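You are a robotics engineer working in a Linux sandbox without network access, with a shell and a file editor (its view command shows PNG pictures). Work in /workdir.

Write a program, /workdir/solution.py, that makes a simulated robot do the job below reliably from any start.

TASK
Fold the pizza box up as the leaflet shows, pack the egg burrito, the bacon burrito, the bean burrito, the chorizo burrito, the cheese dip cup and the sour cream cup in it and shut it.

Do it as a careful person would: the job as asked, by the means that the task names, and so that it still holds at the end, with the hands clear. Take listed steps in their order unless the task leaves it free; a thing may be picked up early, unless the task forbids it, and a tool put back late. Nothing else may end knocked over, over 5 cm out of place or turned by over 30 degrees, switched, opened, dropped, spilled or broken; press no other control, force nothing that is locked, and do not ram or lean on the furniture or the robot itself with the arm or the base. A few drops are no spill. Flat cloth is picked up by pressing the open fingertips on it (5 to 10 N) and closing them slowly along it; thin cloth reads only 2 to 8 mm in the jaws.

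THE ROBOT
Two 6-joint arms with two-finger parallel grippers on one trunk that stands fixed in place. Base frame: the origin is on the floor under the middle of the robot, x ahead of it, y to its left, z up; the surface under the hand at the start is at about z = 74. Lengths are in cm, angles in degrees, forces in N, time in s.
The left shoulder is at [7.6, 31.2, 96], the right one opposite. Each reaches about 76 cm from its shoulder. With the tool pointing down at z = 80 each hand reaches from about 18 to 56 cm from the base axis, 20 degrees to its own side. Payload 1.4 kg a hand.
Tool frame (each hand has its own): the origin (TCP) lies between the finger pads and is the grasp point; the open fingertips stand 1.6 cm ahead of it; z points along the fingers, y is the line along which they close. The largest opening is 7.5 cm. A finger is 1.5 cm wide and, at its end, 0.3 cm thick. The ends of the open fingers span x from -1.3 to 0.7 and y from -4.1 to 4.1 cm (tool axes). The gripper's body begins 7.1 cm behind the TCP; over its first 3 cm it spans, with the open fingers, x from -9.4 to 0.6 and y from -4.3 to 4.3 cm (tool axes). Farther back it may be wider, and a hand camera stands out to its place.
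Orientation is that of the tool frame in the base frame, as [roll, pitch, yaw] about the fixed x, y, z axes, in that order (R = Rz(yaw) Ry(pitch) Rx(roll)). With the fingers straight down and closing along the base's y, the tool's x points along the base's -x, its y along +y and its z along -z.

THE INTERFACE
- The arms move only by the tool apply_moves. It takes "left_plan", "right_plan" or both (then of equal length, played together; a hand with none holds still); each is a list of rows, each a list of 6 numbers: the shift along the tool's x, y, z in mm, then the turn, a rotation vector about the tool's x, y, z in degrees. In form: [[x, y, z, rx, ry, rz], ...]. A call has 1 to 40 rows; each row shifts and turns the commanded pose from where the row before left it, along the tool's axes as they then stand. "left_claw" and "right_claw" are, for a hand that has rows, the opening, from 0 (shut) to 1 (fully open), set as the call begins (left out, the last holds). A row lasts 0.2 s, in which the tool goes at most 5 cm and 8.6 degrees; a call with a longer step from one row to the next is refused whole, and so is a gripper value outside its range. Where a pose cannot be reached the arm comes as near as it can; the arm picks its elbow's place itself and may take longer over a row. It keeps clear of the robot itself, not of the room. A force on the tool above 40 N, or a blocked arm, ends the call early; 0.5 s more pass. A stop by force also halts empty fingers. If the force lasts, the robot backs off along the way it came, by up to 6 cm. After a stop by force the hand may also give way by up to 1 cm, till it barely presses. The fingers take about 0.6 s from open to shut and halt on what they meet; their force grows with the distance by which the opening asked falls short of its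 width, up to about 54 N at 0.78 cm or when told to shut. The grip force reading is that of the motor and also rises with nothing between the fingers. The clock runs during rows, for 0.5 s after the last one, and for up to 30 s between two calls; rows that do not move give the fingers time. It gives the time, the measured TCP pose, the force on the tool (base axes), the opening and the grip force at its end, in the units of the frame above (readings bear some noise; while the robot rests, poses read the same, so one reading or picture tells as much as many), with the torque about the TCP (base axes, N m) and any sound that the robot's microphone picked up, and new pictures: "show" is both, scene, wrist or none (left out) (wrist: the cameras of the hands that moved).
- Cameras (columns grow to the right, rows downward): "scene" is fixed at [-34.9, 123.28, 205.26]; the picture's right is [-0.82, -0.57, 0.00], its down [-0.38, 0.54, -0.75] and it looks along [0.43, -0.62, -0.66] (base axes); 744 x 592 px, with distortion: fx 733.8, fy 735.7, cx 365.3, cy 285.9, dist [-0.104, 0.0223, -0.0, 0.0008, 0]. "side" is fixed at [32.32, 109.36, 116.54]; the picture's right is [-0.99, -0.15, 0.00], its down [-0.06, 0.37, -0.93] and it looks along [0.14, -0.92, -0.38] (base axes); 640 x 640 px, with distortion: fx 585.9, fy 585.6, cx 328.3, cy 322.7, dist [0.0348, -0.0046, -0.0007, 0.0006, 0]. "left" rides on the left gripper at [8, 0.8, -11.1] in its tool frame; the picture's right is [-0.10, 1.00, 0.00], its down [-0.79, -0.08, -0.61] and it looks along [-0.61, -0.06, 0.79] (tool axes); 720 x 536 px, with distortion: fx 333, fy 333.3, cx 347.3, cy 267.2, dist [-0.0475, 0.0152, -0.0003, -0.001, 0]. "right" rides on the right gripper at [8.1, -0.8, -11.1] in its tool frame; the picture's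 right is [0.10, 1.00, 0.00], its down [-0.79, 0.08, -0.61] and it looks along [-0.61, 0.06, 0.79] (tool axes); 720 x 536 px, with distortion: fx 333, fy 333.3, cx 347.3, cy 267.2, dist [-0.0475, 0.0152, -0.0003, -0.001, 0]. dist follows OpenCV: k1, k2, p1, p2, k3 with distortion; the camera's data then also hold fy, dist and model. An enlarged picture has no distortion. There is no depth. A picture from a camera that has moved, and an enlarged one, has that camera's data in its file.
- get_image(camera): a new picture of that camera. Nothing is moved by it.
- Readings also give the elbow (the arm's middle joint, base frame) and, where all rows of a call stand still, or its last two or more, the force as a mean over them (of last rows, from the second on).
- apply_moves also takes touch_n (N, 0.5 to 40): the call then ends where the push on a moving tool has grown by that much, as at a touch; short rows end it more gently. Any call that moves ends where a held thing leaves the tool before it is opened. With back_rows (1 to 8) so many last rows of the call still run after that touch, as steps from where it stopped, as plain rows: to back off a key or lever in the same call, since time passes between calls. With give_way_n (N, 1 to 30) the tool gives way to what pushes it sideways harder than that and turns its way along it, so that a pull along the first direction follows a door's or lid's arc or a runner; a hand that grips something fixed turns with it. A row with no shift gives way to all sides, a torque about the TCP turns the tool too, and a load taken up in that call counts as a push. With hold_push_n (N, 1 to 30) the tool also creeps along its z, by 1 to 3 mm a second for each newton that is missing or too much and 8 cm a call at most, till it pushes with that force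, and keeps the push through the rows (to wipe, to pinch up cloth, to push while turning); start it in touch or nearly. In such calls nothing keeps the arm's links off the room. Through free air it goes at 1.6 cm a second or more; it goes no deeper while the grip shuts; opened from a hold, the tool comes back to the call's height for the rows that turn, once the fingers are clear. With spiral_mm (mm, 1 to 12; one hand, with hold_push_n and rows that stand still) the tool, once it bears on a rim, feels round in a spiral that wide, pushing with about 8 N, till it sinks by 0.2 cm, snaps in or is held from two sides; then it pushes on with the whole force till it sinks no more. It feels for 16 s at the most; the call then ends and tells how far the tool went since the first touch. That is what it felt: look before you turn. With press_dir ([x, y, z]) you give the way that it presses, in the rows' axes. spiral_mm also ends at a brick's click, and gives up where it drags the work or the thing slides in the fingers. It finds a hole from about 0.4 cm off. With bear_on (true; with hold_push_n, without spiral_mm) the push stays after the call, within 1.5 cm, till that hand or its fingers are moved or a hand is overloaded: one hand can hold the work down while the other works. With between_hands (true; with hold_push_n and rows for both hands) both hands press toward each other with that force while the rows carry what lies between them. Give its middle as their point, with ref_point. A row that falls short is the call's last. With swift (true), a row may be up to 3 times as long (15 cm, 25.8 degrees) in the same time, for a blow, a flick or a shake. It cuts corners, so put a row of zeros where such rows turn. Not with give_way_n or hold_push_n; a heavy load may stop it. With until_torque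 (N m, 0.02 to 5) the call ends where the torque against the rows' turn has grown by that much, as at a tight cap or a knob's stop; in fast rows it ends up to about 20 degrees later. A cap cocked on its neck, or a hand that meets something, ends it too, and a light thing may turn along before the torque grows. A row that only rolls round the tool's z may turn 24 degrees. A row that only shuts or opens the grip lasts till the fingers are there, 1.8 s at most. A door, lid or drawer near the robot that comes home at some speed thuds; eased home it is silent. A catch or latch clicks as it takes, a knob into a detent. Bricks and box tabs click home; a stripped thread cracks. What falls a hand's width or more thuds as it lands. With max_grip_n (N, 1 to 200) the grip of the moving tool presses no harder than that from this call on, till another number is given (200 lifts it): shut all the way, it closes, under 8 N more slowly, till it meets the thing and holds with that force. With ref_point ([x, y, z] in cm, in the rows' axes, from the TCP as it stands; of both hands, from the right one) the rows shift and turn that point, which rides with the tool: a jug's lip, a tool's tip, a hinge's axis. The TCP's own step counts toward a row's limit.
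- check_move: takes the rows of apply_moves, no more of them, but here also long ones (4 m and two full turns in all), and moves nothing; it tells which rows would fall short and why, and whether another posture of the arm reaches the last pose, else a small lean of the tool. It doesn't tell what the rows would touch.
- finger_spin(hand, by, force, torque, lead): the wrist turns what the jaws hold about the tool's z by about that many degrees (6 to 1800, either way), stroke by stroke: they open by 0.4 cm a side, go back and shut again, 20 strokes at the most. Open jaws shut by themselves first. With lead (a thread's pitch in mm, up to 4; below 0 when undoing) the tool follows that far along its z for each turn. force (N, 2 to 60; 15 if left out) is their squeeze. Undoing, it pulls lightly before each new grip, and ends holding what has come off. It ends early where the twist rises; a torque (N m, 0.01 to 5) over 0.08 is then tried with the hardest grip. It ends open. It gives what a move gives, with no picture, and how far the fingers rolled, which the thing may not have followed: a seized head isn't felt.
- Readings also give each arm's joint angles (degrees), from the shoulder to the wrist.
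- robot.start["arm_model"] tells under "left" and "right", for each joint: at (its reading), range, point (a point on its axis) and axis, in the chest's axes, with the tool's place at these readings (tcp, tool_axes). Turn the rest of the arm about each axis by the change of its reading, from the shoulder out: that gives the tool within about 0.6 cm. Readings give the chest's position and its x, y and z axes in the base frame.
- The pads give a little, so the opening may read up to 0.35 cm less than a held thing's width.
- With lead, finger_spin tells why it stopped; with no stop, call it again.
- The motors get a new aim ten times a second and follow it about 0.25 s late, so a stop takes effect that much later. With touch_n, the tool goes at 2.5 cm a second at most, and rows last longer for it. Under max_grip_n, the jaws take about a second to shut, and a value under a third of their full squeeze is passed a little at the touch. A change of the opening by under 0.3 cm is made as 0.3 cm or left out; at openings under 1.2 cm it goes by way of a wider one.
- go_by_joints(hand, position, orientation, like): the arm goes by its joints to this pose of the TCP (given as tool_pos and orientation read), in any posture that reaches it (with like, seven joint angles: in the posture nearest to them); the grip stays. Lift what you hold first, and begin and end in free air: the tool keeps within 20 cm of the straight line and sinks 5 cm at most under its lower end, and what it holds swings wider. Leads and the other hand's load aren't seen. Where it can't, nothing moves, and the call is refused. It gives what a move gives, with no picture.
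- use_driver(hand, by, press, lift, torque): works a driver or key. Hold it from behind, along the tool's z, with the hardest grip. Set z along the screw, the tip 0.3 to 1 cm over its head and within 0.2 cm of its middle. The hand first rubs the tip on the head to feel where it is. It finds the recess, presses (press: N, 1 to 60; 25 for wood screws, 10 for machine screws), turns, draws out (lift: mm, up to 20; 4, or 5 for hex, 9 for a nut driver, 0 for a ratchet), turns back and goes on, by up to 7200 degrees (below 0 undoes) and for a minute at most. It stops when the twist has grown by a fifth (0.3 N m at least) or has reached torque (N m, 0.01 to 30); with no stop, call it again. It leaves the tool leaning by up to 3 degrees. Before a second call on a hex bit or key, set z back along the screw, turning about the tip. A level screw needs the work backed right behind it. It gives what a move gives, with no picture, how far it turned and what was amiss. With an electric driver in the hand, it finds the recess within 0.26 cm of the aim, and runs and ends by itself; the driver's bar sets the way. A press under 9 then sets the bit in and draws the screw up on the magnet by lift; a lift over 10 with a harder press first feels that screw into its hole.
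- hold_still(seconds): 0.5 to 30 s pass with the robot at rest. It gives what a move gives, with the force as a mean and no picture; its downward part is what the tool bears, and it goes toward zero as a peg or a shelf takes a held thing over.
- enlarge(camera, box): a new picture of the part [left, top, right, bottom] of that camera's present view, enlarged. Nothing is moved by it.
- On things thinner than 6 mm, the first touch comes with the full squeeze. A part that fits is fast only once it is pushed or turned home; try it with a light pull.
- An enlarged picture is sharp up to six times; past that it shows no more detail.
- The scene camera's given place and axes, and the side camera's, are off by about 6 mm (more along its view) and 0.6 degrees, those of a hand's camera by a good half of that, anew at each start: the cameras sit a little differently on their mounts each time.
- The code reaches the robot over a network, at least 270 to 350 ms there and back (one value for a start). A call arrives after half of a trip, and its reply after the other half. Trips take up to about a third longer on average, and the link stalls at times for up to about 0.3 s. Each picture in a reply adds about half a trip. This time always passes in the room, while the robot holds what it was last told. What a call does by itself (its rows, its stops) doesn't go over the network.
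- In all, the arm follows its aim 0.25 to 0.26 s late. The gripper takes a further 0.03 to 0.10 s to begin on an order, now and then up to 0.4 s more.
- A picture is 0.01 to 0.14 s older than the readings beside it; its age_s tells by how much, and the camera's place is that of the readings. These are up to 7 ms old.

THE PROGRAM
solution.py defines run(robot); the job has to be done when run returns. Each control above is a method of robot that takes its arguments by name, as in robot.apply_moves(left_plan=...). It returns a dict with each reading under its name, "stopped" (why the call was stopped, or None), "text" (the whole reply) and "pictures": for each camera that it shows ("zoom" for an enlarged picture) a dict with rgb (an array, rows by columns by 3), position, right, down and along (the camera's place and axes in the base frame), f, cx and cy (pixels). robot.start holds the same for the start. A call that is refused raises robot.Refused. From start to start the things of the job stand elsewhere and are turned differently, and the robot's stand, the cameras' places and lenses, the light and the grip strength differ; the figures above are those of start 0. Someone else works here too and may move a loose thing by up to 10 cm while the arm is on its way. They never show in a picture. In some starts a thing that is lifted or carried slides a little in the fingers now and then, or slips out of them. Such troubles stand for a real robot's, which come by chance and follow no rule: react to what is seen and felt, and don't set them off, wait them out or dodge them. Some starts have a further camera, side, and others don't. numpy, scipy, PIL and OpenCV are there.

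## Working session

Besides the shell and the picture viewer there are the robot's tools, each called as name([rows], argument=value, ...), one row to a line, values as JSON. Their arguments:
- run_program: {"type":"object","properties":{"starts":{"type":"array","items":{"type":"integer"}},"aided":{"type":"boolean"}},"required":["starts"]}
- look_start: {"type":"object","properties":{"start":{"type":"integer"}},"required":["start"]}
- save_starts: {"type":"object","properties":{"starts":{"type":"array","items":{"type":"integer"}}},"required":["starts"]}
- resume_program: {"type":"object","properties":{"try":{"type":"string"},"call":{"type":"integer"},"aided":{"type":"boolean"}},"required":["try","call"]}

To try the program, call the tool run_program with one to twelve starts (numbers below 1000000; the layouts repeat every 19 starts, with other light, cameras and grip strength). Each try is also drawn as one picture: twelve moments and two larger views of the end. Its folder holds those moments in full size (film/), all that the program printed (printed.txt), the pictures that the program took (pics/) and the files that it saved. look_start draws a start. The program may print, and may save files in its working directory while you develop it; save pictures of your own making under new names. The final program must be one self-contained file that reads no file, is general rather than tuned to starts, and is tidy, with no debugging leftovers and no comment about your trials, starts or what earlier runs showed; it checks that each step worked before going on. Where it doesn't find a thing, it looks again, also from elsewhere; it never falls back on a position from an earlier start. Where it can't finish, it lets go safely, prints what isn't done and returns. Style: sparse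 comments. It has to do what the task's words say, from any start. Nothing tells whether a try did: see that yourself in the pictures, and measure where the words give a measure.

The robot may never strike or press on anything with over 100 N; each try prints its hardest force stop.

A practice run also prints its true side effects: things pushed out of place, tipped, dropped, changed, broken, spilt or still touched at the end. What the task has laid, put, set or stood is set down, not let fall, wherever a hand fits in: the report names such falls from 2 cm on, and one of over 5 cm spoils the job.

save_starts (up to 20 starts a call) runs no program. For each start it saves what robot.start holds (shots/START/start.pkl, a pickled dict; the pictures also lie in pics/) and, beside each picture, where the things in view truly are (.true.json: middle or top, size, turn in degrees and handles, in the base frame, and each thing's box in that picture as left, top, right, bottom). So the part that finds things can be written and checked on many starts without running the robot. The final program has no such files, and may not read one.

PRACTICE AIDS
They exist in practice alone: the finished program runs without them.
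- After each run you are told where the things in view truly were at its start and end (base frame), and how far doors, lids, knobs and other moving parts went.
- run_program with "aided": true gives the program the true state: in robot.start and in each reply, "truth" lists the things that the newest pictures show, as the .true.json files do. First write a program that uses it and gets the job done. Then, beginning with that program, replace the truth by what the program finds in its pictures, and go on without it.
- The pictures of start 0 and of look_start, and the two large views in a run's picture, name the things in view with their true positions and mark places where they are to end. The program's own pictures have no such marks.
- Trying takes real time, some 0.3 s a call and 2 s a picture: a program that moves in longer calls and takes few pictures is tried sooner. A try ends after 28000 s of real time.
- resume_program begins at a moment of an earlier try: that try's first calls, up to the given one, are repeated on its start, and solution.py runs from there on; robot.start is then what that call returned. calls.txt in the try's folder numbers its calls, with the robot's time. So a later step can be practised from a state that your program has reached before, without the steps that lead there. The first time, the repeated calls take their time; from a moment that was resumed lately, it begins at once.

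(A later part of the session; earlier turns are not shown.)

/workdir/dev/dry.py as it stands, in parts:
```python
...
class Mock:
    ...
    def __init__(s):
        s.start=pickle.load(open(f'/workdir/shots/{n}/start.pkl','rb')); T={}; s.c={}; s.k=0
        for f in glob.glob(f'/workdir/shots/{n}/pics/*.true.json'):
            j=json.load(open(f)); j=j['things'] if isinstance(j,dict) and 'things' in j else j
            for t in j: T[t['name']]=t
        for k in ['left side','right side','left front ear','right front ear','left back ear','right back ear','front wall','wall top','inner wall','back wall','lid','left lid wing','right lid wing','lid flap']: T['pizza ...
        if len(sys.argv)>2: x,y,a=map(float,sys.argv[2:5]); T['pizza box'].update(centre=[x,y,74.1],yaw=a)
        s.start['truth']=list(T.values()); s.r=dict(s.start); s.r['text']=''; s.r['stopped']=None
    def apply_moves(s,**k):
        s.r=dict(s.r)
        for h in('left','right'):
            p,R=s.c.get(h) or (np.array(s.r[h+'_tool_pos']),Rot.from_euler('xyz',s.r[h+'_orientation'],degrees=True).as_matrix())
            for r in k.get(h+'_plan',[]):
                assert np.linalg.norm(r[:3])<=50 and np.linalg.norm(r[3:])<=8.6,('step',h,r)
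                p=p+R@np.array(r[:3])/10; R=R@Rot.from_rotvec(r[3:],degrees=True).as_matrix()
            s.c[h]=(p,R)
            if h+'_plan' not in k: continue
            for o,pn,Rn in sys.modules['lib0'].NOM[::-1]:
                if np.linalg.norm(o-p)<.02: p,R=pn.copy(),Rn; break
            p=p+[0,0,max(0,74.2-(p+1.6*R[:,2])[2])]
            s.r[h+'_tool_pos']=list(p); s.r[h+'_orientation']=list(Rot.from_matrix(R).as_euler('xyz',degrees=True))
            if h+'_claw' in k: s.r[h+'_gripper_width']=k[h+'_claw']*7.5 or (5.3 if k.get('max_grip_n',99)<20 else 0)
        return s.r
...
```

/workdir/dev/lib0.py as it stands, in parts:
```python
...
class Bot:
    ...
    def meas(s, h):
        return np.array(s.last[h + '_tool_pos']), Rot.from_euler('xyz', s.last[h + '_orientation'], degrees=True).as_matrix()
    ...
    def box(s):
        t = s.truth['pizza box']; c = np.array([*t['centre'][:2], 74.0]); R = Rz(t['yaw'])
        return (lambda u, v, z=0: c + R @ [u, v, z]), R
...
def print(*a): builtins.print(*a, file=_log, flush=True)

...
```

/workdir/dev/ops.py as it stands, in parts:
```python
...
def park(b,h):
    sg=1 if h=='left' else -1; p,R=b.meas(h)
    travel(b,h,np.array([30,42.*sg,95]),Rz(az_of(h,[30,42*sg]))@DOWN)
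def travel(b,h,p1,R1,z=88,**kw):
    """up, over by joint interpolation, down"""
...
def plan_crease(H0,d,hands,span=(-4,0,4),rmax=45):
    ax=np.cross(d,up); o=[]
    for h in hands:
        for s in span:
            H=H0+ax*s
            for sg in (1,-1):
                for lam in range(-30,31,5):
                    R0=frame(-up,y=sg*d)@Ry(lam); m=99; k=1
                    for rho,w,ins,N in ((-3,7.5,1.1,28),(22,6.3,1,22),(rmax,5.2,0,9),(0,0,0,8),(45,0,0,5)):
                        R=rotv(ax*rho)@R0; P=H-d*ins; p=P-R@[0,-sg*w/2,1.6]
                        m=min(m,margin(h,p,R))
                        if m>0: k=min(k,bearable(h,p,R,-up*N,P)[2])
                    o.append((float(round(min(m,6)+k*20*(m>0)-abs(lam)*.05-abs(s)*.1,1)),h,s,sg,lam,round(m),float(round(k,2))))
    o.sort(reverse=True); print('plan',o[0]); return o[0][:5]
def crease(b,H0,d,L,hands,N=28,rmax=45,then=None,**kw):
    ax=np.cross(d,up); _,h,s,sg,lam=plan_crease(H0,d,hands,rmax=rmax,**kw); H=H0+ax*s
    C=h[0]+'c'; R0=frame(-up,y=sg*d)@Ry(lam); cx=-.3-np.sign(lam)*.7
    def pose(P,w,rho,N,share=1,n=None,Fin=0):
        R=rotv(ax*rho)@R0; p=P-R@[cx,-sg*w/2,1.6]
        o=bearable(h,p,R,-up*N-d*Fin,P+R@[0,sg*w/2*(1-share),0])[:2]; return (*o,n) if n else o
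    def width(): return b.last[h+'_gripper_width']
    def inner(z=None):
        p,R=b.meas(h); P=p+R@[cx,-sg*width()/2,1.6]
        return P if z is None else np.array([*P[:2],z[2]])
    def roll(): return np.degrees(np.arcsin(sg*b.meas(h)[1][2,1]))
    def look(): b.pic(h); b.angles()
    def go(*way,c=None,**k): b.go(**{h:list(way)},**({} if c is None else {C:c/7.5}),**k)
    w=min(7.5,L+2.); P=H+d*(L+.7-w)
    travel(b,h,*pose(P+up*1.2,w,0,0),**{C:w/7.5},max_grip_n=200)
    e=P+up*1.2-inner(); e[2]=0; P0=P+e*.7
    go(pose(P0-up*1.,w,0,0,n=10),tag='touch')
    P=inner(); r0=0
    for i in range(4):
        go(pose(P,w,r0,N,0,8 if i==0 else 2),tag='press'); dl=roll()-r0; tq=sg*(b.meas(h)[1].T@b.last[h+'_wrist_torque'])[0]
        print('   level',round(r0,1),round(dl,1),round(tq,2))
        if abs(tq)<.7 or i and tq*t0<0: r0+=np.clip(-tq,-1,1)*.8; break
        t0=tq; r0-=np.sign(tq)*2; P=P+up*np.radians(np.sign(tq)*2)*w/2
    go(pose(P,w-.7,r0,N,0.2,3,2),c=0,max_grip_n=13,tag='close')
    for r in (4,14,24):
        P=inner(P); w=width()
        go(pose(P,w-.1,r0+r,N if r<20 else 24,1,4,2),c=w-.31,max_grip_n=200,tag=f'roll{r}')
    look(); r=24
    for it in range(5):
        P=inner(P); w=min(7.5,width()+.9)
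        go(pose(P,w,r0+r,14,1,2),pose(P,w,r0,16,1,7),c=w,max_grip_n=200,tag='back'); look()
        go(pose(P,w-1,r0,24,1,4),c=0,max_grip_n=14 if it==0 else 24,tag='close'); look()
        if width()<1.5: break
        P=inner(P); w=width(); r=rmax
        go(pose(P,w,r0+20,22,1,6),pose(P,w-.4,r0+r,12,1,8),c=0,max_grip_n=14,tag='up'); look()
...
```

```bash
cd /workdir; cat runs/031*/log.txt | cut -c1-150
```

```text
plan (25.8, 'right', 0, -1, -5, 9, 1.0)
#1  r p=[50.3 -8.5 77.7] err=[0.1 0.2 0.7] F=[ 1.3 -0.2 -1.8] w=7.49 g=0.0
#2 touch r p=[50.  -8.8 76.6] err=[-0.1  0.1  1.7] F=[ 1.7 -0.1 -5.9] w=7.49 g=0.0
#3 press r p=[49.4 -8.6 75.5] err=[5.1 1.8 8.1] F=[ -0.3  -0.1 -25.4] w=7.49 g=0.1
   level 0 -1.7 0.8
#4 press r p=[49.6 -8.8 75.5] err=[4.6 1.4 8.2] F=[  0.3  -0.1 -25.5] w=7.45 g=0.2
   level -2.0 -0.9 -0.99
#5 close r p=[49.4 -8.6 75.4] err=[6.  1.7 7.9] F=[ -1.5   0.2 -24.4] w=6.95 g=15.8
#6 roll4 r p=[49.3 -8.6 75.7] err=[5.4 1.6 7.5] F=[ -2.2   0.2 -23.9] w=6.95 g=14.4
#7 roll14 r p=[48.7 -8.6 76.3] err=[7.7 2.6 7.1] F=[ -3.4   0.2 -21.8] w=6.84 g=9.4
#8 roll24 r p=[48.2 -8.6 76.8] err=[8.2 2.9 6.4] F=[ -4.5   0.2 -16.1] w=6.66 g=6.0
    rs=32 rbe=-1 [37.7, -8.5, 74.1] -2.0 0
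#10 back r p=[50.  -8.7 75.9] err=[1.7 0.4 4.3] F=[  1.5   0.2 -13.7] w=7.45 g=0.1
    rs=11 rbe=-1 [37.7, -8.5, 74.1] -2.0 0
#12 close r p=[49.8 -8.6 75.8] err=[3.  0.8 6.6] F=[  1.3   0.3 -20.8] w=6.62 g=14.2
    rs=12 rbe=-1 [37.8, -8.5, 74.1] -2.0 0
#14 up r p=[47.2 -8.6 76.8] err=[4.2 2.1 4. ] F=[-3.4 -0.7 -5.4] w=3.6 g=0.1
    rs=15 rbe=-0 [36.8, -8.5, 74.1] -2.0 0
#16 back r p=[49.3 -9.1 75.8] err=[1.9 0.1 4.3] F=[  0.    0.5 -14.1] w=4.46 g=0.2
    rs=4 bw=1 [36.7, -8.6, 74.8] -2.0 4
#18 close r p=[49.2 -9.  75.7] err=[3.6 0.7 6.5] F=[  0.5   1.  -20.2] w=2.45 g=4.4
    rs=3 bw=1 fw=0 [36.7, -8.5, 74.7] -2.0 3
#20 up r p=[47.2 -8.8 75.5] err=[4.8 2.5 4.4] F=[-4.1 -0.7 -5.3] w=0.0 g=45.1
    rs=2 rbe=1 rfe=1 [36.2, -8.4, 74.5] -3.0 2
#22 pinch r p=[48.6 -9.  76.1] err=[ 1.2 -0.   1.4] F=[-1.2  0.5 -4.5] w=0.0 g=45.1
    rs=2 rbe=1 rfe=1 [36.2, -8.4, 74.1] -3.0 0
#24 over r p=[47.3 -8.8 75.8] err=[2.  1.1 2.2] F=[-1.4 -0.5 -2.1] w=0.0 g=45.2
    rs=3 rbe=1 rfe=1 [36.2, -8.4, 74.2] -3.0 0
#26 ease r p=[48.1 -9.  77. ] err=[0.  0.1 0.4] F=[ 0.  -0.3 -2.3] w=0.0 g=45.6
#28 carry r p=[51.8 -8.4 77.3] err=[-0.1  0.1  0.3] F=[ 0.4 -0.4 -2.3] w=0.0 g=45.0
#29 off r p=[50.2 -9.3 82.8] err=[ 0.3 -0.1 -0.8] F=[-2.   0.2  3.3] w=7.06 g=0.1
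    rs=10 rbe=1 rfe=1 [34.5, -8.0, 74.1] -6.0 0
#31  r p=[ 30.3 -42.3  94.7] err=[ 0.3 -0.3 -0.3] F=[0.2 1.1 2.2] w=7.06 g=0.1
plan (-3.4, 'right', -4, 1, 20, -2, 1.0)
   gap 1.9 at #32  row 14
   gap -1.0 at #32  row 15
   gap -1.6 at #32  row 16
   TXT ["right hand out of reach, approached as far as the arm can: row 18 (row 18: the arm would meet the robot's body; short by 1.1 cm and 0.0 degre
plan (25.2, 'right', 0, 1, -15, 10, 1.0)
#1  r p=[28.   4.6 77.8] err=[0.4 0.2 0.7] F=[-0.2  1.  -3. ] w=7.5 g=0.1
#2 touch r p=[27.7  4.4 76.4] err=[0.4 0.3 1.6] F=[ 0.4  2.2 -8.2] w=7.49 g=0.0
#3 press r p=[27.2  4.2 75.9] err=[3.5 6.1 5.4] F=[ -0.1  -0.3 -25.9] w=7.47 g=0.0
   level 0 1.2 -0.59
#4 close r p=[27.5  4.1 75.9] err=[2.6 5.9 5.4] F=[  2.6  -0.9 -25.6] w=6.53 g=6.5
#5 roll4 r p=[27.3  3.9 75.9] err=[3.6 5.9 5.1] F=[  1.7  -1.2 -23.7] w=6.21 g=0.1
#6 roll14 r p=[28.2  3.9 76.5] err=[2.3 5.1 5.5] F=[  1.1  -1.  -23.6] w=5.84 g=0.0
#7 roll24 r p=[29.1  3.8 76.8] err=[-0.2  3.3  5.7] F=[  1.8  -0.5 -20.3] w=5.44 g=0.1
     [40.1, 2.4, 74.1] -9.0 0
   gap 2.3 at #9 back row 8
#9 back r p=[27.3  4.2 76.2] err=[2.7 3.9 3.4] F=[ -1.4  -0.2 -14.2] w=6.34 g=0.0
     [40.1, 2.4, 74.1] -9.0 0
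#11 close r p=[27.5  3.8 75.9] err=[3.9 5.4 4.7] F=[ -1.3  -0.5 -21.5] w=4.17 g=3.3
     [39.8, 2.3, 74.1] -9.0 0
#13 up r p=[30.4  3.4 75.7] err=[-0.3  0.8  3. ] F=[-1.3  0.  -7.5] w=0.0 g=23.9
     [39.3, 2.4, 74.1] -9.0 0
#15 pinch r p=[29.2  3.8 76.4] err=[0.7 1.6 1.4] F=[ 0.4 -0.4 -4.9] w=0.0 g=23.0
     [39.3, 2.4, 74.1] -9.0 0
#17 over r p=[30.6  3.3 75.6] err=[-0.5  0.   1.8] F=[ 0.   0.9 -3.6] w=0.0 g=23.2
     [39.3, 2.4, 74.1] -9.0 0
#19 ease r p=[29.8  3.8 76.3] err=[ 0.1  0.  -0. ] F=[ 0.3  0.1 -0.4] w=0.0 g=23.9
#21 carry r p=[26.7 -4.1 76.6] err=[-0.6 -0.  -0.2] F=[ 1.5 -0.4  1.4] w=0.0 g=24.0
#22 off r p=[28.9 -5.9 82.5] err=[-0.5  0.1 -0.7] F=[ 1.3 -0.9  3.5] w=6.99 g=0.1
     [40.1, 2.3, 74.1] -7.0 0
#24  r p=[ 30.6 -41.9  94.8] err=[ 0.6  0.1 -0.2] F=[-0.1 -0.4  2.5] w=6.99 g=0.1
plan (21.6, 'right', 4, -1, -20, 6, 0.85)
#25  r p=[52.7 -3.3 78.1] err=[0.6 0.1 1.1] F=[ 1.1  1.1 -1.7] w=7.49 g=0.0
#26 touch r p=[52.1 -3.5 76.2] err=[ 0.4 -0.   1.4] F=[ 1.4  1.5 -3.3] w=7.49 g=0.2
#27 press r p=[51.8 -3.7 75.6] err=[6.3 4.  8.4] F=[  0.   -0.  -22.4] w=7.46 g=0.1
   level 0 -1.0 0.6
#28 close r p=[51.3 -3.6 75.4] err=[6.4 3.7 7.8] F=[ -1.    0.2 -20.6] w=6.49 g=8.9
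#29 roll4 r p=[51.1 -3.6 75.8] err=[6.7 4.3 8. ] F=[  0.4  -0.1 -21.8] w=6.45 g=14.0
#30 roll14 r p=[50.6 -3.5 76.4] err=[7.4 4.2 7.1] F=[ -0.2  -0.  -17.3] w=6.39 g=11.0
#31 roll24 r p=[50.  -3.3 76.9] err=[7.7 4.3 7. ] F=[ -0.6  -0.3 -14.1] w=6.01 g=0.0
    rs=1 [40.2, 2.2, 74.1] -7.0 0
#33 back r p=[52.  -3.6 76. ] err=[3.3 2.4 5.7] F=[  1.7   0.1 -15.2] w=6.89 g=0.2
    rs=1 [40.2, 2.2, 74.1] -7.0 0
#35 close r p=[51.2 -3.5 75.7] err=[4.8 3.9 8. ] F=[  2.3   0.1 -22. ] w=4.99 g=3.2
     [40.3, 2.2, 74.2] -7.0 0
#37 up r p=[48.2 -3.2 76. ] err=[4.6 3.6 5.5] F=[-0.  -1.2 -8.1] w=0.0 g=40.4
    rs=1 [40.8, 1.9, 74.1] -6.0 0
#39 pinch r p=[49.7 -3.5 76.2] err=[1.9 0.8 2.2] F=[-0.9  0.2 -5.7] w=0.0 g=41.0
    rs=1 [40.8, 1.9, 74.1] -6.0 0
#41 over r p=[48.6 -3.1 76. ] err=[2.4 1.6 3.6] F=[ 2.   0.4 -5.3] w=0.0 g=40.9
    rs=1 [41.1, 1.8, 74.1] -5.0 0
#43 ease r p=[49.4 -3.4 76.5] err=[0.2 0.1 0.4] F=[ 0.1  0.1 -1.2] w=0.0 g=41.0
#45 carry r p=[48.3 -8.9 76.5] err=[ 0.7  0.6 -0. ] F=[-1.3 -1.   3.3] w=0.0 g=40.6
#46 off r p=[ 45.8 -11.6  82.3] err=[ 0.4  0.2 -0.5] F=[-0.6 -0.7  4.3] w=6.98 g=0.0
    rs=1 [39.4, 0.0, 74.1] -10.0 0
#48  r p=[ 30.3 -41.8  94.5] err=[ 0.3  0.2 -0.5] F=[ 0.4 -0.5  4.6] w=6.98 g=0.1
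```

```bash
cd /workdir; python - <<'E'
s=open('dev/ops.py').read()
a=s.index("    P=inner(); r0=0\n"); e=s.index("    P=inner(P)\n    go(pose(P,0,r0,6")
s=s[:a]+'''    P=inner(); r0=-3; lo=hi=None
    for i in range(12):
        go(pose(P,w,r0,N,0,8 if i==0 else 1),tag='press'); tq=sg*(b.meas(h)[1].T@b.last[h+'_wrist_torque'])[0]
        print('   level',round(r0,1),round(roll()-r0,1),round(tq,2))
        if tq>.15 and lo is not None: break
        if tq<-.3: lo=r0
        st=-2.5 if lo is None else 1.3 if tq<-.5 else .6
        r0+=st; P=P-up*np.radians(st)*w/2
    P=inner(P); P=P+d*np.clip((H-P)@d,.6,1.6); w=L; r0-=.7
    go(pose(P,w,r0,N,0,4),c=L-.3,tag='close')
    P=inner(P); go(pose(P,w,r0+5,N,1,3,2),tag='roll5')
    P=inner(P); go(pose(P,w,r0+18,24,1,4,1),tag='roll18'); r=18
    if b.last[h+'_gripper_force']<4: print('MISSED'); p,R=b.meas(h); go((p,R,5),(p+up*6,R)); look(); return h
    for it in range(5):
        P=inner(P); w=width()+.25
        go(*([pose(P,w,r0+18,20,1,5)] if it else []),pose(P,w,r0+rmax,12,1,8,-2),c=0,max_grip_n=16,tag='up'); look()
        if width()<1.5: break
        P=inner(P); w=min(7.5,width()+.9)
        go(pose(P,w,r0+rmax,10,1,2,-2),pose(P,w,r0,14,1,8),c=w,max_grip_n=200,tag='back'); look()
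        go(pose(P,w-1,r0,22,1,4),c=0,max_grip_n=16 if it==0 else 24,tag='close'); look()
        if width()<1.5: break
'''+s[e:]
s=s.replace("(22,6.3,1,22),(rmax,5.2,0,9)","(18,5.5,0,24),(rmax,5.2,0,9)").replace("travel(b,h,*pose(P+up*1.2,w,0,0)","travel(b,h,*pose(P+up*1.2,w,-3,0)").replace("pose(P0-up*1.,w,0,0,n=10)","pose(P0-up*1.,w,-3,0,n=10)")
open('dev/ops.py','w').write(s)
s=open('dev/dry.py').read()
s=s.replace("s.r['text']=''","s.r['left_gripper_force']=s.r['right_gripper_force']=10; s.r['text']=''")
open('dev/dry.py','w').write(s)
E
cat > solution.py <<'E'
import sys; sys.path.insert(0,'/workdir/dev')
from ops import *
def run(robot):
    b=Bot(robot); W,B=b.box(); c=W(0,0)
    first=1 if c[0]<39 else -1
    h=crease(b,W(first*10.15,0,.2),first*B[:,0],5.55,['right','left'],then=([40 if first>0 else 37,min(c[1],-3) if first<0 else -3],0)); W,B=b.box(); park(b,h)
    h=crease(b,W(-first*10.15,0,.2),-first*B[:,0],5.55,['right','left'],then=([39,-4],0)); W,B=b.box(); park(b,h)
E
for s in 3 4; do python dev/dry.py $s 2>&1 | tail -1; grep -E 'gap|plan' /tmp/dry/log.txt; done
```

```text
RuntimeError: REACH right [ 27.  86.  14.  89.  79. -62.] -1.2 press
plan (25.8, 'right', 0, -1, -5, 9, 1.0)
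RuntimeError: REACH right [ 25.  87.  14.  83.  64. -54.] -0.0 press
plan (25.2, 'right', 0, 1, -15, 10, 1.0)
   gap 2.0 at #6 press row 0
   gap 1.3 at #7 press row 0
   gap 0.5 at #8 press row 0
   gap -0.2 at #12 press row 0
   gap -0.9 at #13 press row 0
   gap -1.5 at #14 press row 0
   gap -2.1 at #15 close row 1
   gap -2.7 at #15 close row 3
   gap -3.5 at #20 back row 9
plan (20.6, 'right', 4, -1, -20, 8, 0.8)
```

run_program(starts=[4,3], aided=true)

```text
start 4: the program ran to its end; ended at 56 s after 25 calls; force stops 1, the hardest at 40 N; side effects: none; picture: runs/032_start4/film.png
truly, at the start (base frame, cm): pizza box middle [40.1, 2.4, 74.1], turned -9.0 degrees; egg burrito middle [31.4, -31.3, 75.8], turned 120.0 degrees; pizza box inside top [40.1, 2.5, 74.3], turned -9.0 degrees; bacon burrito middle [35.5, -43.1, 75.8], turned 25.0 degrees; bean burrito middle [54.1, -32.6, 75.8], turned -90.0 degrees; chorizo burrito middle [63.6, -29.2, 75.8], turned 80.0 degrees; cheese dip cup middle [68.0, 34.0, 75.7], turned -85.0 degrees; sour cream cup middle [59.7, 40.8, 75.7], turned -174.0 degrees; pizza box left lid wing middle [32.6, 30.6, 74.1], turned to 0.0 degrees (shut 90.0, open 0.0); pizza box lid flap middle [46.3, 40.7, 74.1], turned to 0.0 degrees (shut 90.0, open 0.0); pizza box lid middle [44.3, 28.4, 74.1], turned to 0.0 degrees (shut 90.0, open 0.0); pizza box left back ear middle [29.5, 17.5, 74.1], turned to 0.0 degrees (shut 90.0, open 0.0); pizza box back wall middle [42.3, 15.6, 74.1], turned to -0.0 degrees (shut 90.0, open 0.0); pizza box right lid wing middle [56.1, 26.8, 74.1], turned to 0.0 degrees (shut 90.0, open 0.0); peg tin middle [38.0, -94.0, 76.2], turned -90.0 degrees; pizza box inner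 wall middle [37.0, -16.9, 74.1], turned to -0.0 degrees (shut 90.0, open 0.0)
truly, at the end (base frame, cm): pizza box middle [39.8, 2.3, 74.2], turned -10.0 degrees; egg burrito middle [31.4, -31.3, 75.8], turned 120.0 degrees; pizza box inside top [39.9, 2.4, 74.3], turned -10.0 degrees; bacon burrito middle [35.5, -43.1, 75.8], turned 25.0 degrees; bean burrito middle [54.1, -32.6, 75.8], turned -90.0 degrees; chorizo burrito middle [63.6, -29.2, 75.8], turned 80.0 degrees; cheese dip cup middle [68.0, 34.0, 75.7], turned -85.0 degrees; sour cream cup middle [59.7, 40.8, 75.7], turned -174.0 degrees; pizza box left lid wing middle [32.6, 30.6, 74.2], turned to 0.0 degrees (shut 90.0, open 0.0); pizza box lid flap middle [46.3, 40.5, 74.2], turned to 0.0 degrees (shut 90.0, open 0.0); pizza box lid middle [44.2, 28.2, 74.1], turned to 0.0 degrees (shut 90.0, open 0.0); pizza box inner wall middle [36.5, -17.0, 74.3], turned to -0.1 degrees (shut 90.0, open 0.0); pizza box wall top middle [37.1, -14.0, 74.2], turned to -0.1 degrees (shut 90.0, open 0.0); pizza box left back ear middle [29.3, 17.5, 74.2], turned to 0.6 degrees (shut 90.0, open 0.0); pizza box front wall middle [37.6, -11.0, 74.2], turned to 0.7 degrees (shut 90.0, open 0.0); pizza box left front ear middle [24.9, -8.6, 74.2], turned to 0.6 degrees (shut 90.0, open 0.0)
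truly, parts that move: pizza box left lid wing turns from 90 (shut) to 0 (open) degrees: 0 at the start, 0 to 0 on the way, 0 at the end; pizza box lid flap turns from 90 (shut) to 0 (open) degrees: 0 at the start, 0 to 0 on the way, 0 at the end; pizza box lid turns from 90 (shut) to 0 (open) degrees: 0 at the start, 0 to 0 on the way, 0 at the end; pizza box left back ear turns from 90 (shut) to 0 (open) degrees: 0 at the start, 0 to 0.6 on the way, 0.6 at the end; pizza box back wall turns from 90 (shut) to 0 (open) degrees: -0 at the start, -0 to -0 on the way, -0 at the end; pizza box right lid wing turns from 90 (shut) to 0 (open) degrees: 0 at the start, 0 to 0 on the way, 0 at the end; pizza box inner wall turns from 90 (shut) to 0 (open) degrees: -0 at the start, -0.1 to -0 on the way, -0.1 at the end; pizza box left side turns from 90 (shut) to 0 (open) degrees: 0 at the start, -0.2 to 0 on the way, 0 at the end

start 3: the program crashed; ended at 39 s after 14 calls; force stops 1, the hardest at 40 N; side effects: order box is still touched; picture: runs/032_start3/film.png
truly, at the start (base frame, cm): pizza box middle [37.5, -8.5, 74.1], turned -2.0 degrees; egg burrito middle [23.7, -48.9, 75.8], turned 69.0 degrees; pizza box inside top [37.5, -8.3, 74.3], turned -2.0 degrees; bacon burrito middle [33.8, -44.9, 75.8], turned -94.0 degrees; bean burrito middle [40.6, -39.4, 75.8], turned -94.0 degrees; chorizo burrito middle [55.8, -41.3, 75.8], turned 90.0 degrees; cheese dip cup middle [50.5, 36.0, 75.7], turned -174.0 degrees; sour cream cup middle [40.5, 38.2, 75.7], turned 90.0 degrees; pizza box lid flap middle [38.7, 30.3, 74.1], turned to 0.0 degrees (shut 90.0, open 0.0); pizza box left lid wing middle [26.4, 18.6, 74.1], turned to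 0.0 degrees (shut 90.0, open 0.0); pizza box lid middle [38.3, 17.9, 74.1], turned to 0.0 degrees (shut 90.0, open 0.0); pizza box right lid wing middle [50.2, 17.9, 74.1], turned to 0.0 degrees (shut 90.0, open 0.0); pizza box inner wall middle [36.9, -28.0, 74.2], turned to -0.0 degrees (shut 90.0, open 0.0); pizza box left front ear middle [24.2, -21.3, 74.1], turned to 0.0 degrees (shut 90.0, open 0.0); pizza box wall top middle [37.0, -25.0, 74.2], turned to -0.0 degrees (shut 90.0, open 0.0); pizza box left back ear middle [25.0, 5.2, 74.1], turned to 0.0 degrees (shut 90.0, open 0.0)
truly, at the end (base frame, cm): pizza box middle [36.2, -8.3, 74.1], turned -3.0 degrees; egg burrito middle [23.7, -48.9, 75.8], turned 69.0 degrees; pizza box inside top [36.2, -8.1, 74.3], turned -3.0 degrees; bacon burrito middle [33.8, -44.9, 75.8], turned -94.0 degrees; bean burrito middle [40.6, -39.4, 75.8], turned -94.0 degrees; chorizo burrito middle [55.8, -41.3, 75.8], turned 90.0 degrees; cheese dip cup middle [50.5, 36.0, 75.7], turned -174.0 degrees; sour cream cup middle [40.5, 38.2, 75.7], turned 90.0 degrees; pizza box left side middle [23.3, -7.6, 74.2], turned to 0.1 degrees (shut 90.0, open 0.0); pizza box left front ear middle [22.6, -20.9, 74.2], turned to 0.0 degrees (shut 90.0, open 0.0); pizza box left back ear middle [24.0, 5.6, 74.2], turned to 0.0 degrees (shut 90.0, open 0.0); pizza box front wall middle [35.5, -21.7, 74.2], turned to 0.3 degrees (shut 90.0, open 0.0); pizza box back wall middle [36.8, 5.1, 74.1], turned to 0.0 degrees (shut 90.0, open 0.0); pizza box wall top middle [35.3, -24.8, 74.2], turned to -0.0 degrees (shut 90.0, open 0.0); pizza box inner wall middle [35.2, -27.8, 74.2], turned to -0.0 degrees (shut 90.0, open 0.0); pizza box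 right side middle [49.1, -8.9, 74.2], turned to 0.8 degrees (shut 90.0, open 0.0)
truly, parts that move: pizza box lid flap turns from 90 (shut) to 0 (open) degrees: 0 at the start, 0 to 0 on the way, 0 at the end; pizza box left lid wing turns from 90 (shut) to 0 (open) degrees: 0 at the start, 0 to 0 on the way, -0 at the end; pizza box lid turns from 90 (shut) to 0 (open) degrees: 0 at the start, 0 to 0 on the way, -0 at the end; pizza box right lid wing turns from 90 (shut) to 0 (open) degrees: 0 at the start, 0 to 0 on the way, 0 at the end; pizza box inner wall turns from 90 (shut) to 0 (open) degrees: -0 at the start, -0 to -0 on the way, -0 at the end; pizza box left front ear turns from 90 (shut) to 0 (open) degrees: 0 at the start, 0 to 0 on the way, 0 at the end; pizza box wall top turns from 90 (shut) to 0 (open) degrees: -0 at the start, -0 to -0 on the way, -0 at the end; pizza box left back ear turns from 90 (shut) to 0 (open) degrees: 0 at the start, 0 to 0 on the way, 0 at the end
Traceback (most recent call last):
  File "solution.py", line 7, in run
    h=crease(b,W(-first*10.15,0,.2),-first*B[:,0],5.55,['right','left'],then=([39,-4],0)); W,B=b.box(); park(b,h)
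  File "/workdir/dev/ops.py", line 62, in crease
    go(pose(P,w,r0,N,0,8 if i==0 else 1),tag='press'); tq=sg*(b.meas(h)[1].T@b.last[h+'_wrist_torque'])[0]
    ~~^^^^^^^^^^^^^^^^^^^^^^^^^^^^^^^^^^^^^^^^^^^^^^^
  File "/workdir/dev/ops.py", line 55, in go
    def go(*way,c=None,**k): b.go(**{h:list(way)},**({} if c is None else {C:c/7.5}),**k)
                             ~~~~^^^^^^^^^^^^^^^^^^^^^^^^^^^^^^^^^^^^^^^^^^^^^^^^^^^^^^^^
  File "/workdir/dev/lib0.py", line 113, in go
    if 'out of reach' in s.last['text']: raise RuntimeError('SHORT ' + tag)
                                         ^^^^^^^^^^^^^^^^^^^^^^^^^^^^^^^^^^
RuntimeError: SHORT press
```

```bash
cd /workdir; cat runs/032*/log.txt | grep -v ' press ' | sed -e 's/err=[^]]*] //' | cut -c1-150
```

```text
plan (25.8, 'right', 0, -1, -5, 9, 1.0)
#1  r p=[50.3 -8.5 77.9] F=[ 1.5 -0.2 -3.1] w=7.49 g=0.0
#2 touch r p=[50.2 -8.8 76.8] F=[ 1.8  0.1 -6.7] w=7.49 g=0.0
   level -3 -0.6 -0.97
   level -1.7 -1.3 -0.81
   level -0.4 -1.5 0.96
   TXT ['stopped in row 2 (right hand): the force on the tool passed its limit at 40 N (the readings are from after the stop); the commanded pose is n
#6 close r p=[49.9 -8.7 76. ] F=[0. 0. 0.] w=6.95 g=0.0
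#7 roll5 r p=[49.2 -8.6 75.8] F=[ -3.1   0.6 -22.7] w=6.91 g=0.0
#8 roll18 r p=[48.5 -8.7 76.6] F=[ -4.2   0.6 -18.3] w=6.88 g=0.1
MISSED
#9  r p=[47.9 -9.2 81.3] F=[-0.6  0.5  3.7] w=6.95 g=0.1
    rs=1 [36.2, -8.3, 74.1] -3.0 0
#11  r p=[ 30.3 -42.3  94.6] F=[ 1.1 -0.7  5.3] w=6.95 g=0.1
plan (-3.4, 'right', 0, 1, 10, -3, 1.0)
   gap 0.8 at #12  row 15
   gap -0.5 at #12  row 16
#12  r p=[22.9 -8.2 77.6] F=[ 0.7 -1.3 -4.7] w=7.49 g=0.2
#13 touch r p=[23.1 -8.1 76.1] F=[  2.3  -2.5 -10.1] w=7.49 g=0.1
   TXT ["right hand out of reach, approached as far as the arm can: row 4 (row 4: the arm would meet the robot's body; short by 0.4 cm and 1.0 degrees
plan (25.2, 'right', 0, 1, -15, 10, 1.0)
#1  r p=[27.8  4.7 77.5] F=[ 0.4  0.8 -2.7] w=7.5 g=0.1
#2 touch r p=[27.7  4.5 76.6] F=[  1.3   2.9 -10.1] w=7.49 g=0.0
   level -3 2.0 -0.81
   level -1.7 1.8 -0.74
   level -0.4 1.5 -0.67
   level 0.9 0.5 -0.23
   level 1.5 -0.0 -0.13
   level 2.1 -0.6 0.15
   level 2.7 -1.1 0.36
   TXT ['stopped in row 2 (right hand): the force on the tool passed its limit at 40 N (the readings are from after the stop); the commanded pose is n
#10 close r p=[28.1  4.5 76.4] F=[0. 0. 0.] w=5.58 g=0.1
#11 roll5 r p=[27.9  4.1 76. ] F=[  1.9  -1.  -24.4] w=5.54 g=0.1
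#12 roll18 r p=[28.8  4.1 76.7] F=[  1.1  -0.9 -20.7] w=5.51 g=0.0
MISSED
#13  r p=[28.1  3.5 81.4] F=[ 0.6 -0.5  4.4] w=5.58 g=0.0
    lbe=1 lfe=1 [40.0, 2.3, 74.1] -9.0 0
#15  r p=[ 30.7 -42.2  95. ] F=[-0.1 -1.3  2.5] w=5.58 g=0.1
plan (20.6, 'right', 4, -1, -20, 9, 0.8)
#16  r p=[51.9 -4.1 76.9] F=[1.3 0.9 0.5] w=7.48 g=0.0
#17 touch r p=[51.7 -4.  76.1] F=[ 2.   2.  -4.6] w=7.46 g=0.0
   level -3 0.6 -0.82
   level -1.7 0.1 0.58
#20 close r p=[51.5 -4.8 75.4] F=[  0.2  -0.6 -22.3] w=5.39 g=7.2
#21 roll5 r p=[51.  -4.6 75.6] F=[ -0.7  -0.4 -21.8] w=5.37 g=6.5
#22 roll18 r p=[50.3 -4.4 76.4] F=[ -0.6  -0.6 -17. ] w=5.19 g=0.2
MISSED
#23  r p=[49.4 -5.2 80.5] F=[-1.  -0.   4.5] w=5.25 g=0.1
    lbe=1 lfe=1 fw=1 rfe=1 [39.8, 2.3, 74.2] -10.0 0
#25  r p=[ 30.3 -42.1  95.1] F=[ 0.1 -0.4  0.5] w=5.25 g=0.1
```

```bash
cd /workdir; python - <<'E'
s=open('dev/ops.py').read()
a=s.index("    P=inner(P); P=P+d*np.clip"); e=s.index("    for it in range(5):")
s=s[:a]+'''    P=inner(P); r0-=.3
    go(pose(P,w-.7,r0,N,0,5,1),c=0,max_grip_n=7,tag='close')
    for i in range(6):
        w=width()
        if w<L+.65: break
        P=inner(P); go(pose(P+d*.2,w-.3,r0,N,0.1,2,1),c=w-.42,max_grip_n=200,tag='slide')
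    for r,c in ((5,L-.05),(12,L-.37),(20,L-.69)):
        P=inner(P); c=min(c,width()-.4) if r==5 else c
        go(pose(P+d*.2,c+.3,r0+r,N if r<15 else 22,1,3,4 if r<15 else 2),c=c,max_grip_n=200,tag=f'roll{r}')
    look()
    if b.last[h+'_gripper_force']<4: print('MISSED'); p,R=b.meas(h); go((p,R,5),(p+up*6,R)); look(); return h
'''+s[e:]
s=s.replace("""pose(P,w,r0+rmax,12,1,8,-2),c=0,max_grip_n=16,tag='up')""","""pose(P,w,r0+rmax,13,1,8,-1),tag='up')""")
s=s.replace("N=28,rmax","N=25,rmax").replace("(-3,7.5,1.1,28),(18,5.5,0,24)","(-3,7.5,1.1,25),(18,5.5,0,24)")
open('dev/ops.py','w').write(s)
s=open('dev/dry.py').read()
s=s.replace("s.r['left_gripper_force']=","s.r['left_wrist_torque']=s.r['right_wrist_torque']=[0,0,0]; s.r['left_gripper_force']=")
s=s.replace("            if h+'_claw' in k:","            s.k+=1; s.r[h+'_wrist_torque']=R@[(-1)**s.k*.8,0,0]\n            if h+'_claw' in k:")
open('dev/dry.py','w').write(s)
E
cat > solution.py <<'E'
import sys; sys.path.insert(0,'/workdir/dev')
from ops import *
def run(robot):
    b=Bot(robot); W,B=b.box(); c=W(0,0)
    first=1 if c[0]<39 else -1
    h=crease(b,W(first*10.15,0,.2),first*B[:,0],5.55,['right','left'],then=([40,-2] if first>0 else [36.5,-3],0)); W,B=b.box(); park(b,h)
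    if W(0,0)[0]>38 or first<0: h=crease(b,W(-first*10.15,0,.2),-first*B[:,0],5.55,['right','left'],then=([39,-4],0)); W,B=b.box(); park(b,h)
E
for s in 3 4; do python dev/dry.py $s 2>&1 | tail -1; grep -E 'gap|plan' /tmp/dry/log.txt; done
```

```text
dry ok
plan (25.8, 'right', 0, -1, -5, 9, 1.0)
dry ok
plan (25.2, 'right', 0, 1, -15, 10, 1.0)
   gap 2.2 at #12 back row 8
   gap 1.7 at #12 back row 9
plan (20.6, 'right', 4, -1, -20, 8, 0.8)
```

run_program(starts=[4,3], aided=true)

```text
start 4: the program crashed; ended at 46 s after 20 calls; force stops 0; side effects: none; picture: runs/033_start4/film.png
truly, at the start (base frame, cm): pizza box middle [40.1, 2.4, 74.1], turned -9.0 degrees; egg burrito middle [31.4, -31.3, 75.8], turned 120.0 degrees; pizza box inside top [40.1, 2.5, 74.3], turned -9.0 degrees; bacon burrito middle [35.5, -43.1, 75.8], turned 25.0 degrees; bean burrito middle [54.1, -32.6, 75.8], turned -90.0 degrees; chorizo burrito middle [63.6, -29.2, 75.8], turned 80.0 degrees; cheese dip cup middle [68.0, 34.0, 75.7], turned -85.0 degrees; sour cream cup middle [59.7, 40.8, 75.7], turned -174.0 degrees; pizza box left lid wing middle [32.6, 30.6, 74.1], turned to 0.0 degrees (shut 90.0, open 0.0); pizza box lid flap middle [46.3, 40.7, 74.1], turned to 0.0 degrees (shut 90.0, open 0.0); pizza box lid middle [44.3, 28.4, 74.1], turned to 0.0 degrees (shut 90.0, open 0.0); pizza box left back ear middle [29.5, 17.5, 74.1], turned to 0.0 degrees (shut 90.0, open 0.0); pizza box back wall middle [42.3, 15.6, 74.1], turned to -0.0 degrees (shut 90.0, open 0.0); pizza box right lid wing middle [56.1, 26.8, 74.1], turned to 0.0 degrees (shut 90.0, open 0.0); peg tin middle [38.0, -94.0, 76.2], turned -90.0 degrees; pizza box inner wall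 middle [37.0, -16.9, 74.1], turned to -0.0 degrees (shut 90.0, open 0.0)
truly, at the end (base frame, cm): pizza box middle [40.0, 2.4, 74.2], turned -9.0 degrees; egg burrito middle [31.4, -31.3, 75.8], turned 120.0 degrees; pizza box inside top [40.1, 2.5, 74.3], turned -9.0 degrees; bacon burrito middle [35.5, -43.1, 75.8], turned 25.0 degrees; bean burrito middle [54.1, -32.6, 75.8], turned -90.0 degrees; chorizo burrito middle [63.6, -29.2, 75.8], turned 80.0 degrees; cheese dip cup middle [68.0, 34.0, 75.7], turned -85.0 degrees; sour cream cup middle [59.7, 40.8, 75.7], turned -174.0 degrees; pizza box right side middle [52.8, 0.3, 74.1], turned to -0.0 degrees (shut 90.0, open 0.0); pizza box right front ear middle [50.6, -12.8, 74.2], turned to 0.0 degrees (shut 90.0, open 0.0); pizza box front wall middle [37.9, -10.9, 74.2], turned to 0.0 degrees (shut 90.0, open 0.0); pizza box right back ear middle [54.9, 13.4, 74.2], turned to 0.1 degrees (shut 90.0, open 0.0); pizza box wall top middle [37.4, -13.9, 74.2], turned to -0.0 degrees (shut 90.0, open 0.0); pizza box back wall middle [42.2, 15.6, 74.2], turned to -0.0 degrees (shut 90.0, open 0.0); pizza box inner wall middle [36.9, -16.9, 74.2], turned to -0.0 degrees (shut 90.0, open 0.0); pizza box left side middle [27.3, 4.5, 74.2], turned to -0.0 degrees (shut 90.0, open 0.0)
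truly, parts that move: pizza box left lid wing turns from 90 (shut) to 0 (open) degrees: 0 at the start, 0 to 0 on the way, 0 at the end; pizza box lid flap turns from 90 (shut) to 0 (open) degrees: 0 at the start, 0 to 0 on the way, 0 at the end; pizza box lid turns from 90 (shut) to 0 (open) degrees: 0 at the start, 0 to 0 on the way, -0 at the end; pizza box left back ear turns from 90 (shut) to 0 (open) degrees: 0 at the start, 0 to 0.3 on the way, 0.3 at the end; pizza box back wall turns from 90 (shut) to 0 (open) degrees: -0 at the start, -0 to -0 on the way, -0 at the end; pizza box right lid wing turns from 90 (shut) to 0 (open) degrees: 0 at the start, 0 to 0 on the way, 0 at the end; pizza box inner wall turns from 90 (shut) to 0 (open) degrees: -0 at the start, -0 to -0 on the way, -0 at the end; pizza box left side turns from 90 (shut) to 0 (open) degrees: 0 at the start, -0.1 to 0 on the way, -0 at the end
Traceback (most recent call last):
  File "solution.py", line 7, in run
    if W(0,0)[0]>38 or first<0: h=crease(b,W(-first*10.15,0,.2),-first*B[:,0],5.55,['right','left'],then=([39,-4],0)); W,B=b.box(); park(b,h)
                                  ~~~~~~^^^^^^^^^^^^^^^^^^^^^^^^^^^^^^^^^^^^^^^^^^^^^^^^^^^^^^^^^^^^^^^^^^^^^^^^^^^^^
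  File "/workdir/dev/ops.py", line 62, in crease
    go(pose(P,w,r0,N,0,8 if i==0 else 1),tag='press'); tq=sg*(b.meas(h)[1].T@b.last[h+'_wrist_torque'])[0]
    ~~^^^^^^^^^^^^^^^^^^^^^^^^^^^^^^^^^^^^^^^^^^^^^^^
  File "/workdir/dev/ops.py", line 55, in go
    def go(*way,c=None,**k): b.go(**{h:list(way)},**({} if c is None else {C:c/7.5}),**k)
                             ~~~~^^^^^^^^^^^^^^^^^^^^^^^^^^^^^^^^^^^^^^^^^^^^^^^^^^^^^^^^
  File "/workdir/dev/lib0.py", line 96, in go
    if m[1] < 0: raise RuntimeError(f'REACH {h} {np.round(m[0])} {m[1]:.1f} {tag}')
                 ^^^^^^^^^^^^^^^^^^^^^^^^^^^^^^^^^^^^^^^^^^^^^^^^^^^^^^^^^^^^^^^^^^
RuntimeError: REACH right [ 29.  81.  14.  77.  71. -50.] -0.0 press

start 3: the program ran to its end; ended at 96 s after 56 calls; force stops 0; side effects: none; picture: runs/033_start3/film.png
truly, at the start (base frame, cm): pizza box middle [37.5, -8.5, 74.1], turned -2.0 degrees; egg burrito middle [23.7, -48.9, 75.8], turned 69.0 degrees; pizza box inside top [37.5, -8.3, 74.3], turned -2.0 degrees; bacon burrito middle [33.8, -44.9, 75.8], turned -94.0 degrees; bean burrito middle [40.6, -39.4, 75.8], turned -94.0 degrees; chorizo burrito middle [55.8, -41.3, 75.8], turned 90.0 degrees; cheese dip cup middle [50.5, 36.0, 75.7], turned -174.0 degrees; sour cream cup middle [40.5, 38.2, 75.7], turned 90.0 degrees; pizza box lid flap middle [38.7, 30.3, 74.1], turned to 0.0 degrees (shut 90.0, open 0.0); pizza box left lid wing middle [26.4, 18.6, 74.1], turned to 0.0 degrees (shut 90.0, open 0.0); pizza box lid middle [38.3, 17.9, 74.1], turned to 0.0 degrees (shut 90.0, open 0.0); pizza box right lid wing middle [50.2, 17.9, 74.1], turned to 0.0 degrees (shut 90.0, open 0.0); pizza box inner wall middle [36.9, -28.0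, 74.2], turned to -0.0 degrees (shut 90.0, open 0.0); pizza box left front ear middle [24.2, -21.3, 74.1], turned to 0.0 degrees (shut 90.0, open 0.0); pizza box wall top middle [37.0, -25.0, 74.2], turned to -0.0 degrees (shut 90.0, open 0.0); pizza box left back ear middle [25.0, 5.2, 74.1], turned to 0.0 degrees (shut 90.0, open 0.0)
truly, at the end (base frame, cm): pizza box middle [37.7, -2.9, 74.1], turned -4.0 degrees; egg burrito middle [23.7, -48.9, 75.8], turned 69.0 degrees; pizza box inside top [37.7, -2.8, 74.3], turned -4.0 degrees; bacon burrito middle [33.8, -44.9, 75.8], turned -94.0 degrees; bean burrito middle [40.6, -39.4, 75.8], turned -94.0 degrees; chorizo burrito middle [55.8, -41.3, 75.8], turned 90.0 degrees; cheese dip cup middle [50.9, 37.3, 75.7], turned 176.0 degrees; sour cream cup middle [40.4, 39.8, 75.7], turned 84.0 degrees; pizza box lid flap middle [40.3, 35.7, 74.1], turned to -0.0 degrees (shut 90.0, open 0.0); pizza box left lid wing middle [27.6, 24.5, 74.2], turned to 0.0 degrees (shut 90.0, open 0.0); pizza box inner wall middle [36.3, -22.5, 74.2], turned to -0.0 degrees (shut 90.0, open 0.0); pizza box lid middle [39.5, 23.3, 74.1], turned to 0.0 degrees (shut 90.0, open 0.0); pizza box wall top middle [36.5, -19.4, 74.2], turned to -0.0 degrees (shut 90.0, open 0.0); pizza box front wall middle [36.7, -16.3, 74.2], turned to 0.0 degrees (shut 90.0, open 0.0); pizza box right front ear middle [47.8, -16.9, 76.8], turned to -1.1 degrees (shut 90.0, open 0.0); pizza box right lid wing middle [51.4, 22.9, 74.2], turned to 0.1 degrees (shut 90.0, open 0.0)
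truly, parts that move: pizza box lid flap turns from 90 (shut) to 0 (open) degrees: 0 at the start, 0 to 0 on the way, -0 at the end; pizza box left lid wing turns from 90 (shut) to 0 (open) degrees: 0 at the start, 0 to 0 on the way, 0 at the end; pizza box lid turns from 90 (shut) to 0 (open) degrees: 0 at the start, 0 to 0 on the way, 0 at the end; pizza box right lid wing turns from 90 (shut) to 0 (open) degrees: 0 at the start, 0 to 0.1 on the way, 0.1 at the end; pizza box inner wall turns from 90 (shut) to 0 (open) degrees: -0 at the start, -0 to -0 on the way, -0 at the end; pizza box left front ear turns from 90 (shut) to 0 (open) degrees: 0 at the start, 0 to 0.1 on the way, 0.1 at the end; pizza box wall top turns from 90 (shut) to 0 (open) degrees: -0 at the start, -0 to -0 on the way, -0 at the end; pizza box left back ear turns from 90 (shut) to 0 (open) degrees: 0 at the start, 0 to 0 on the way, 0 at the end
```

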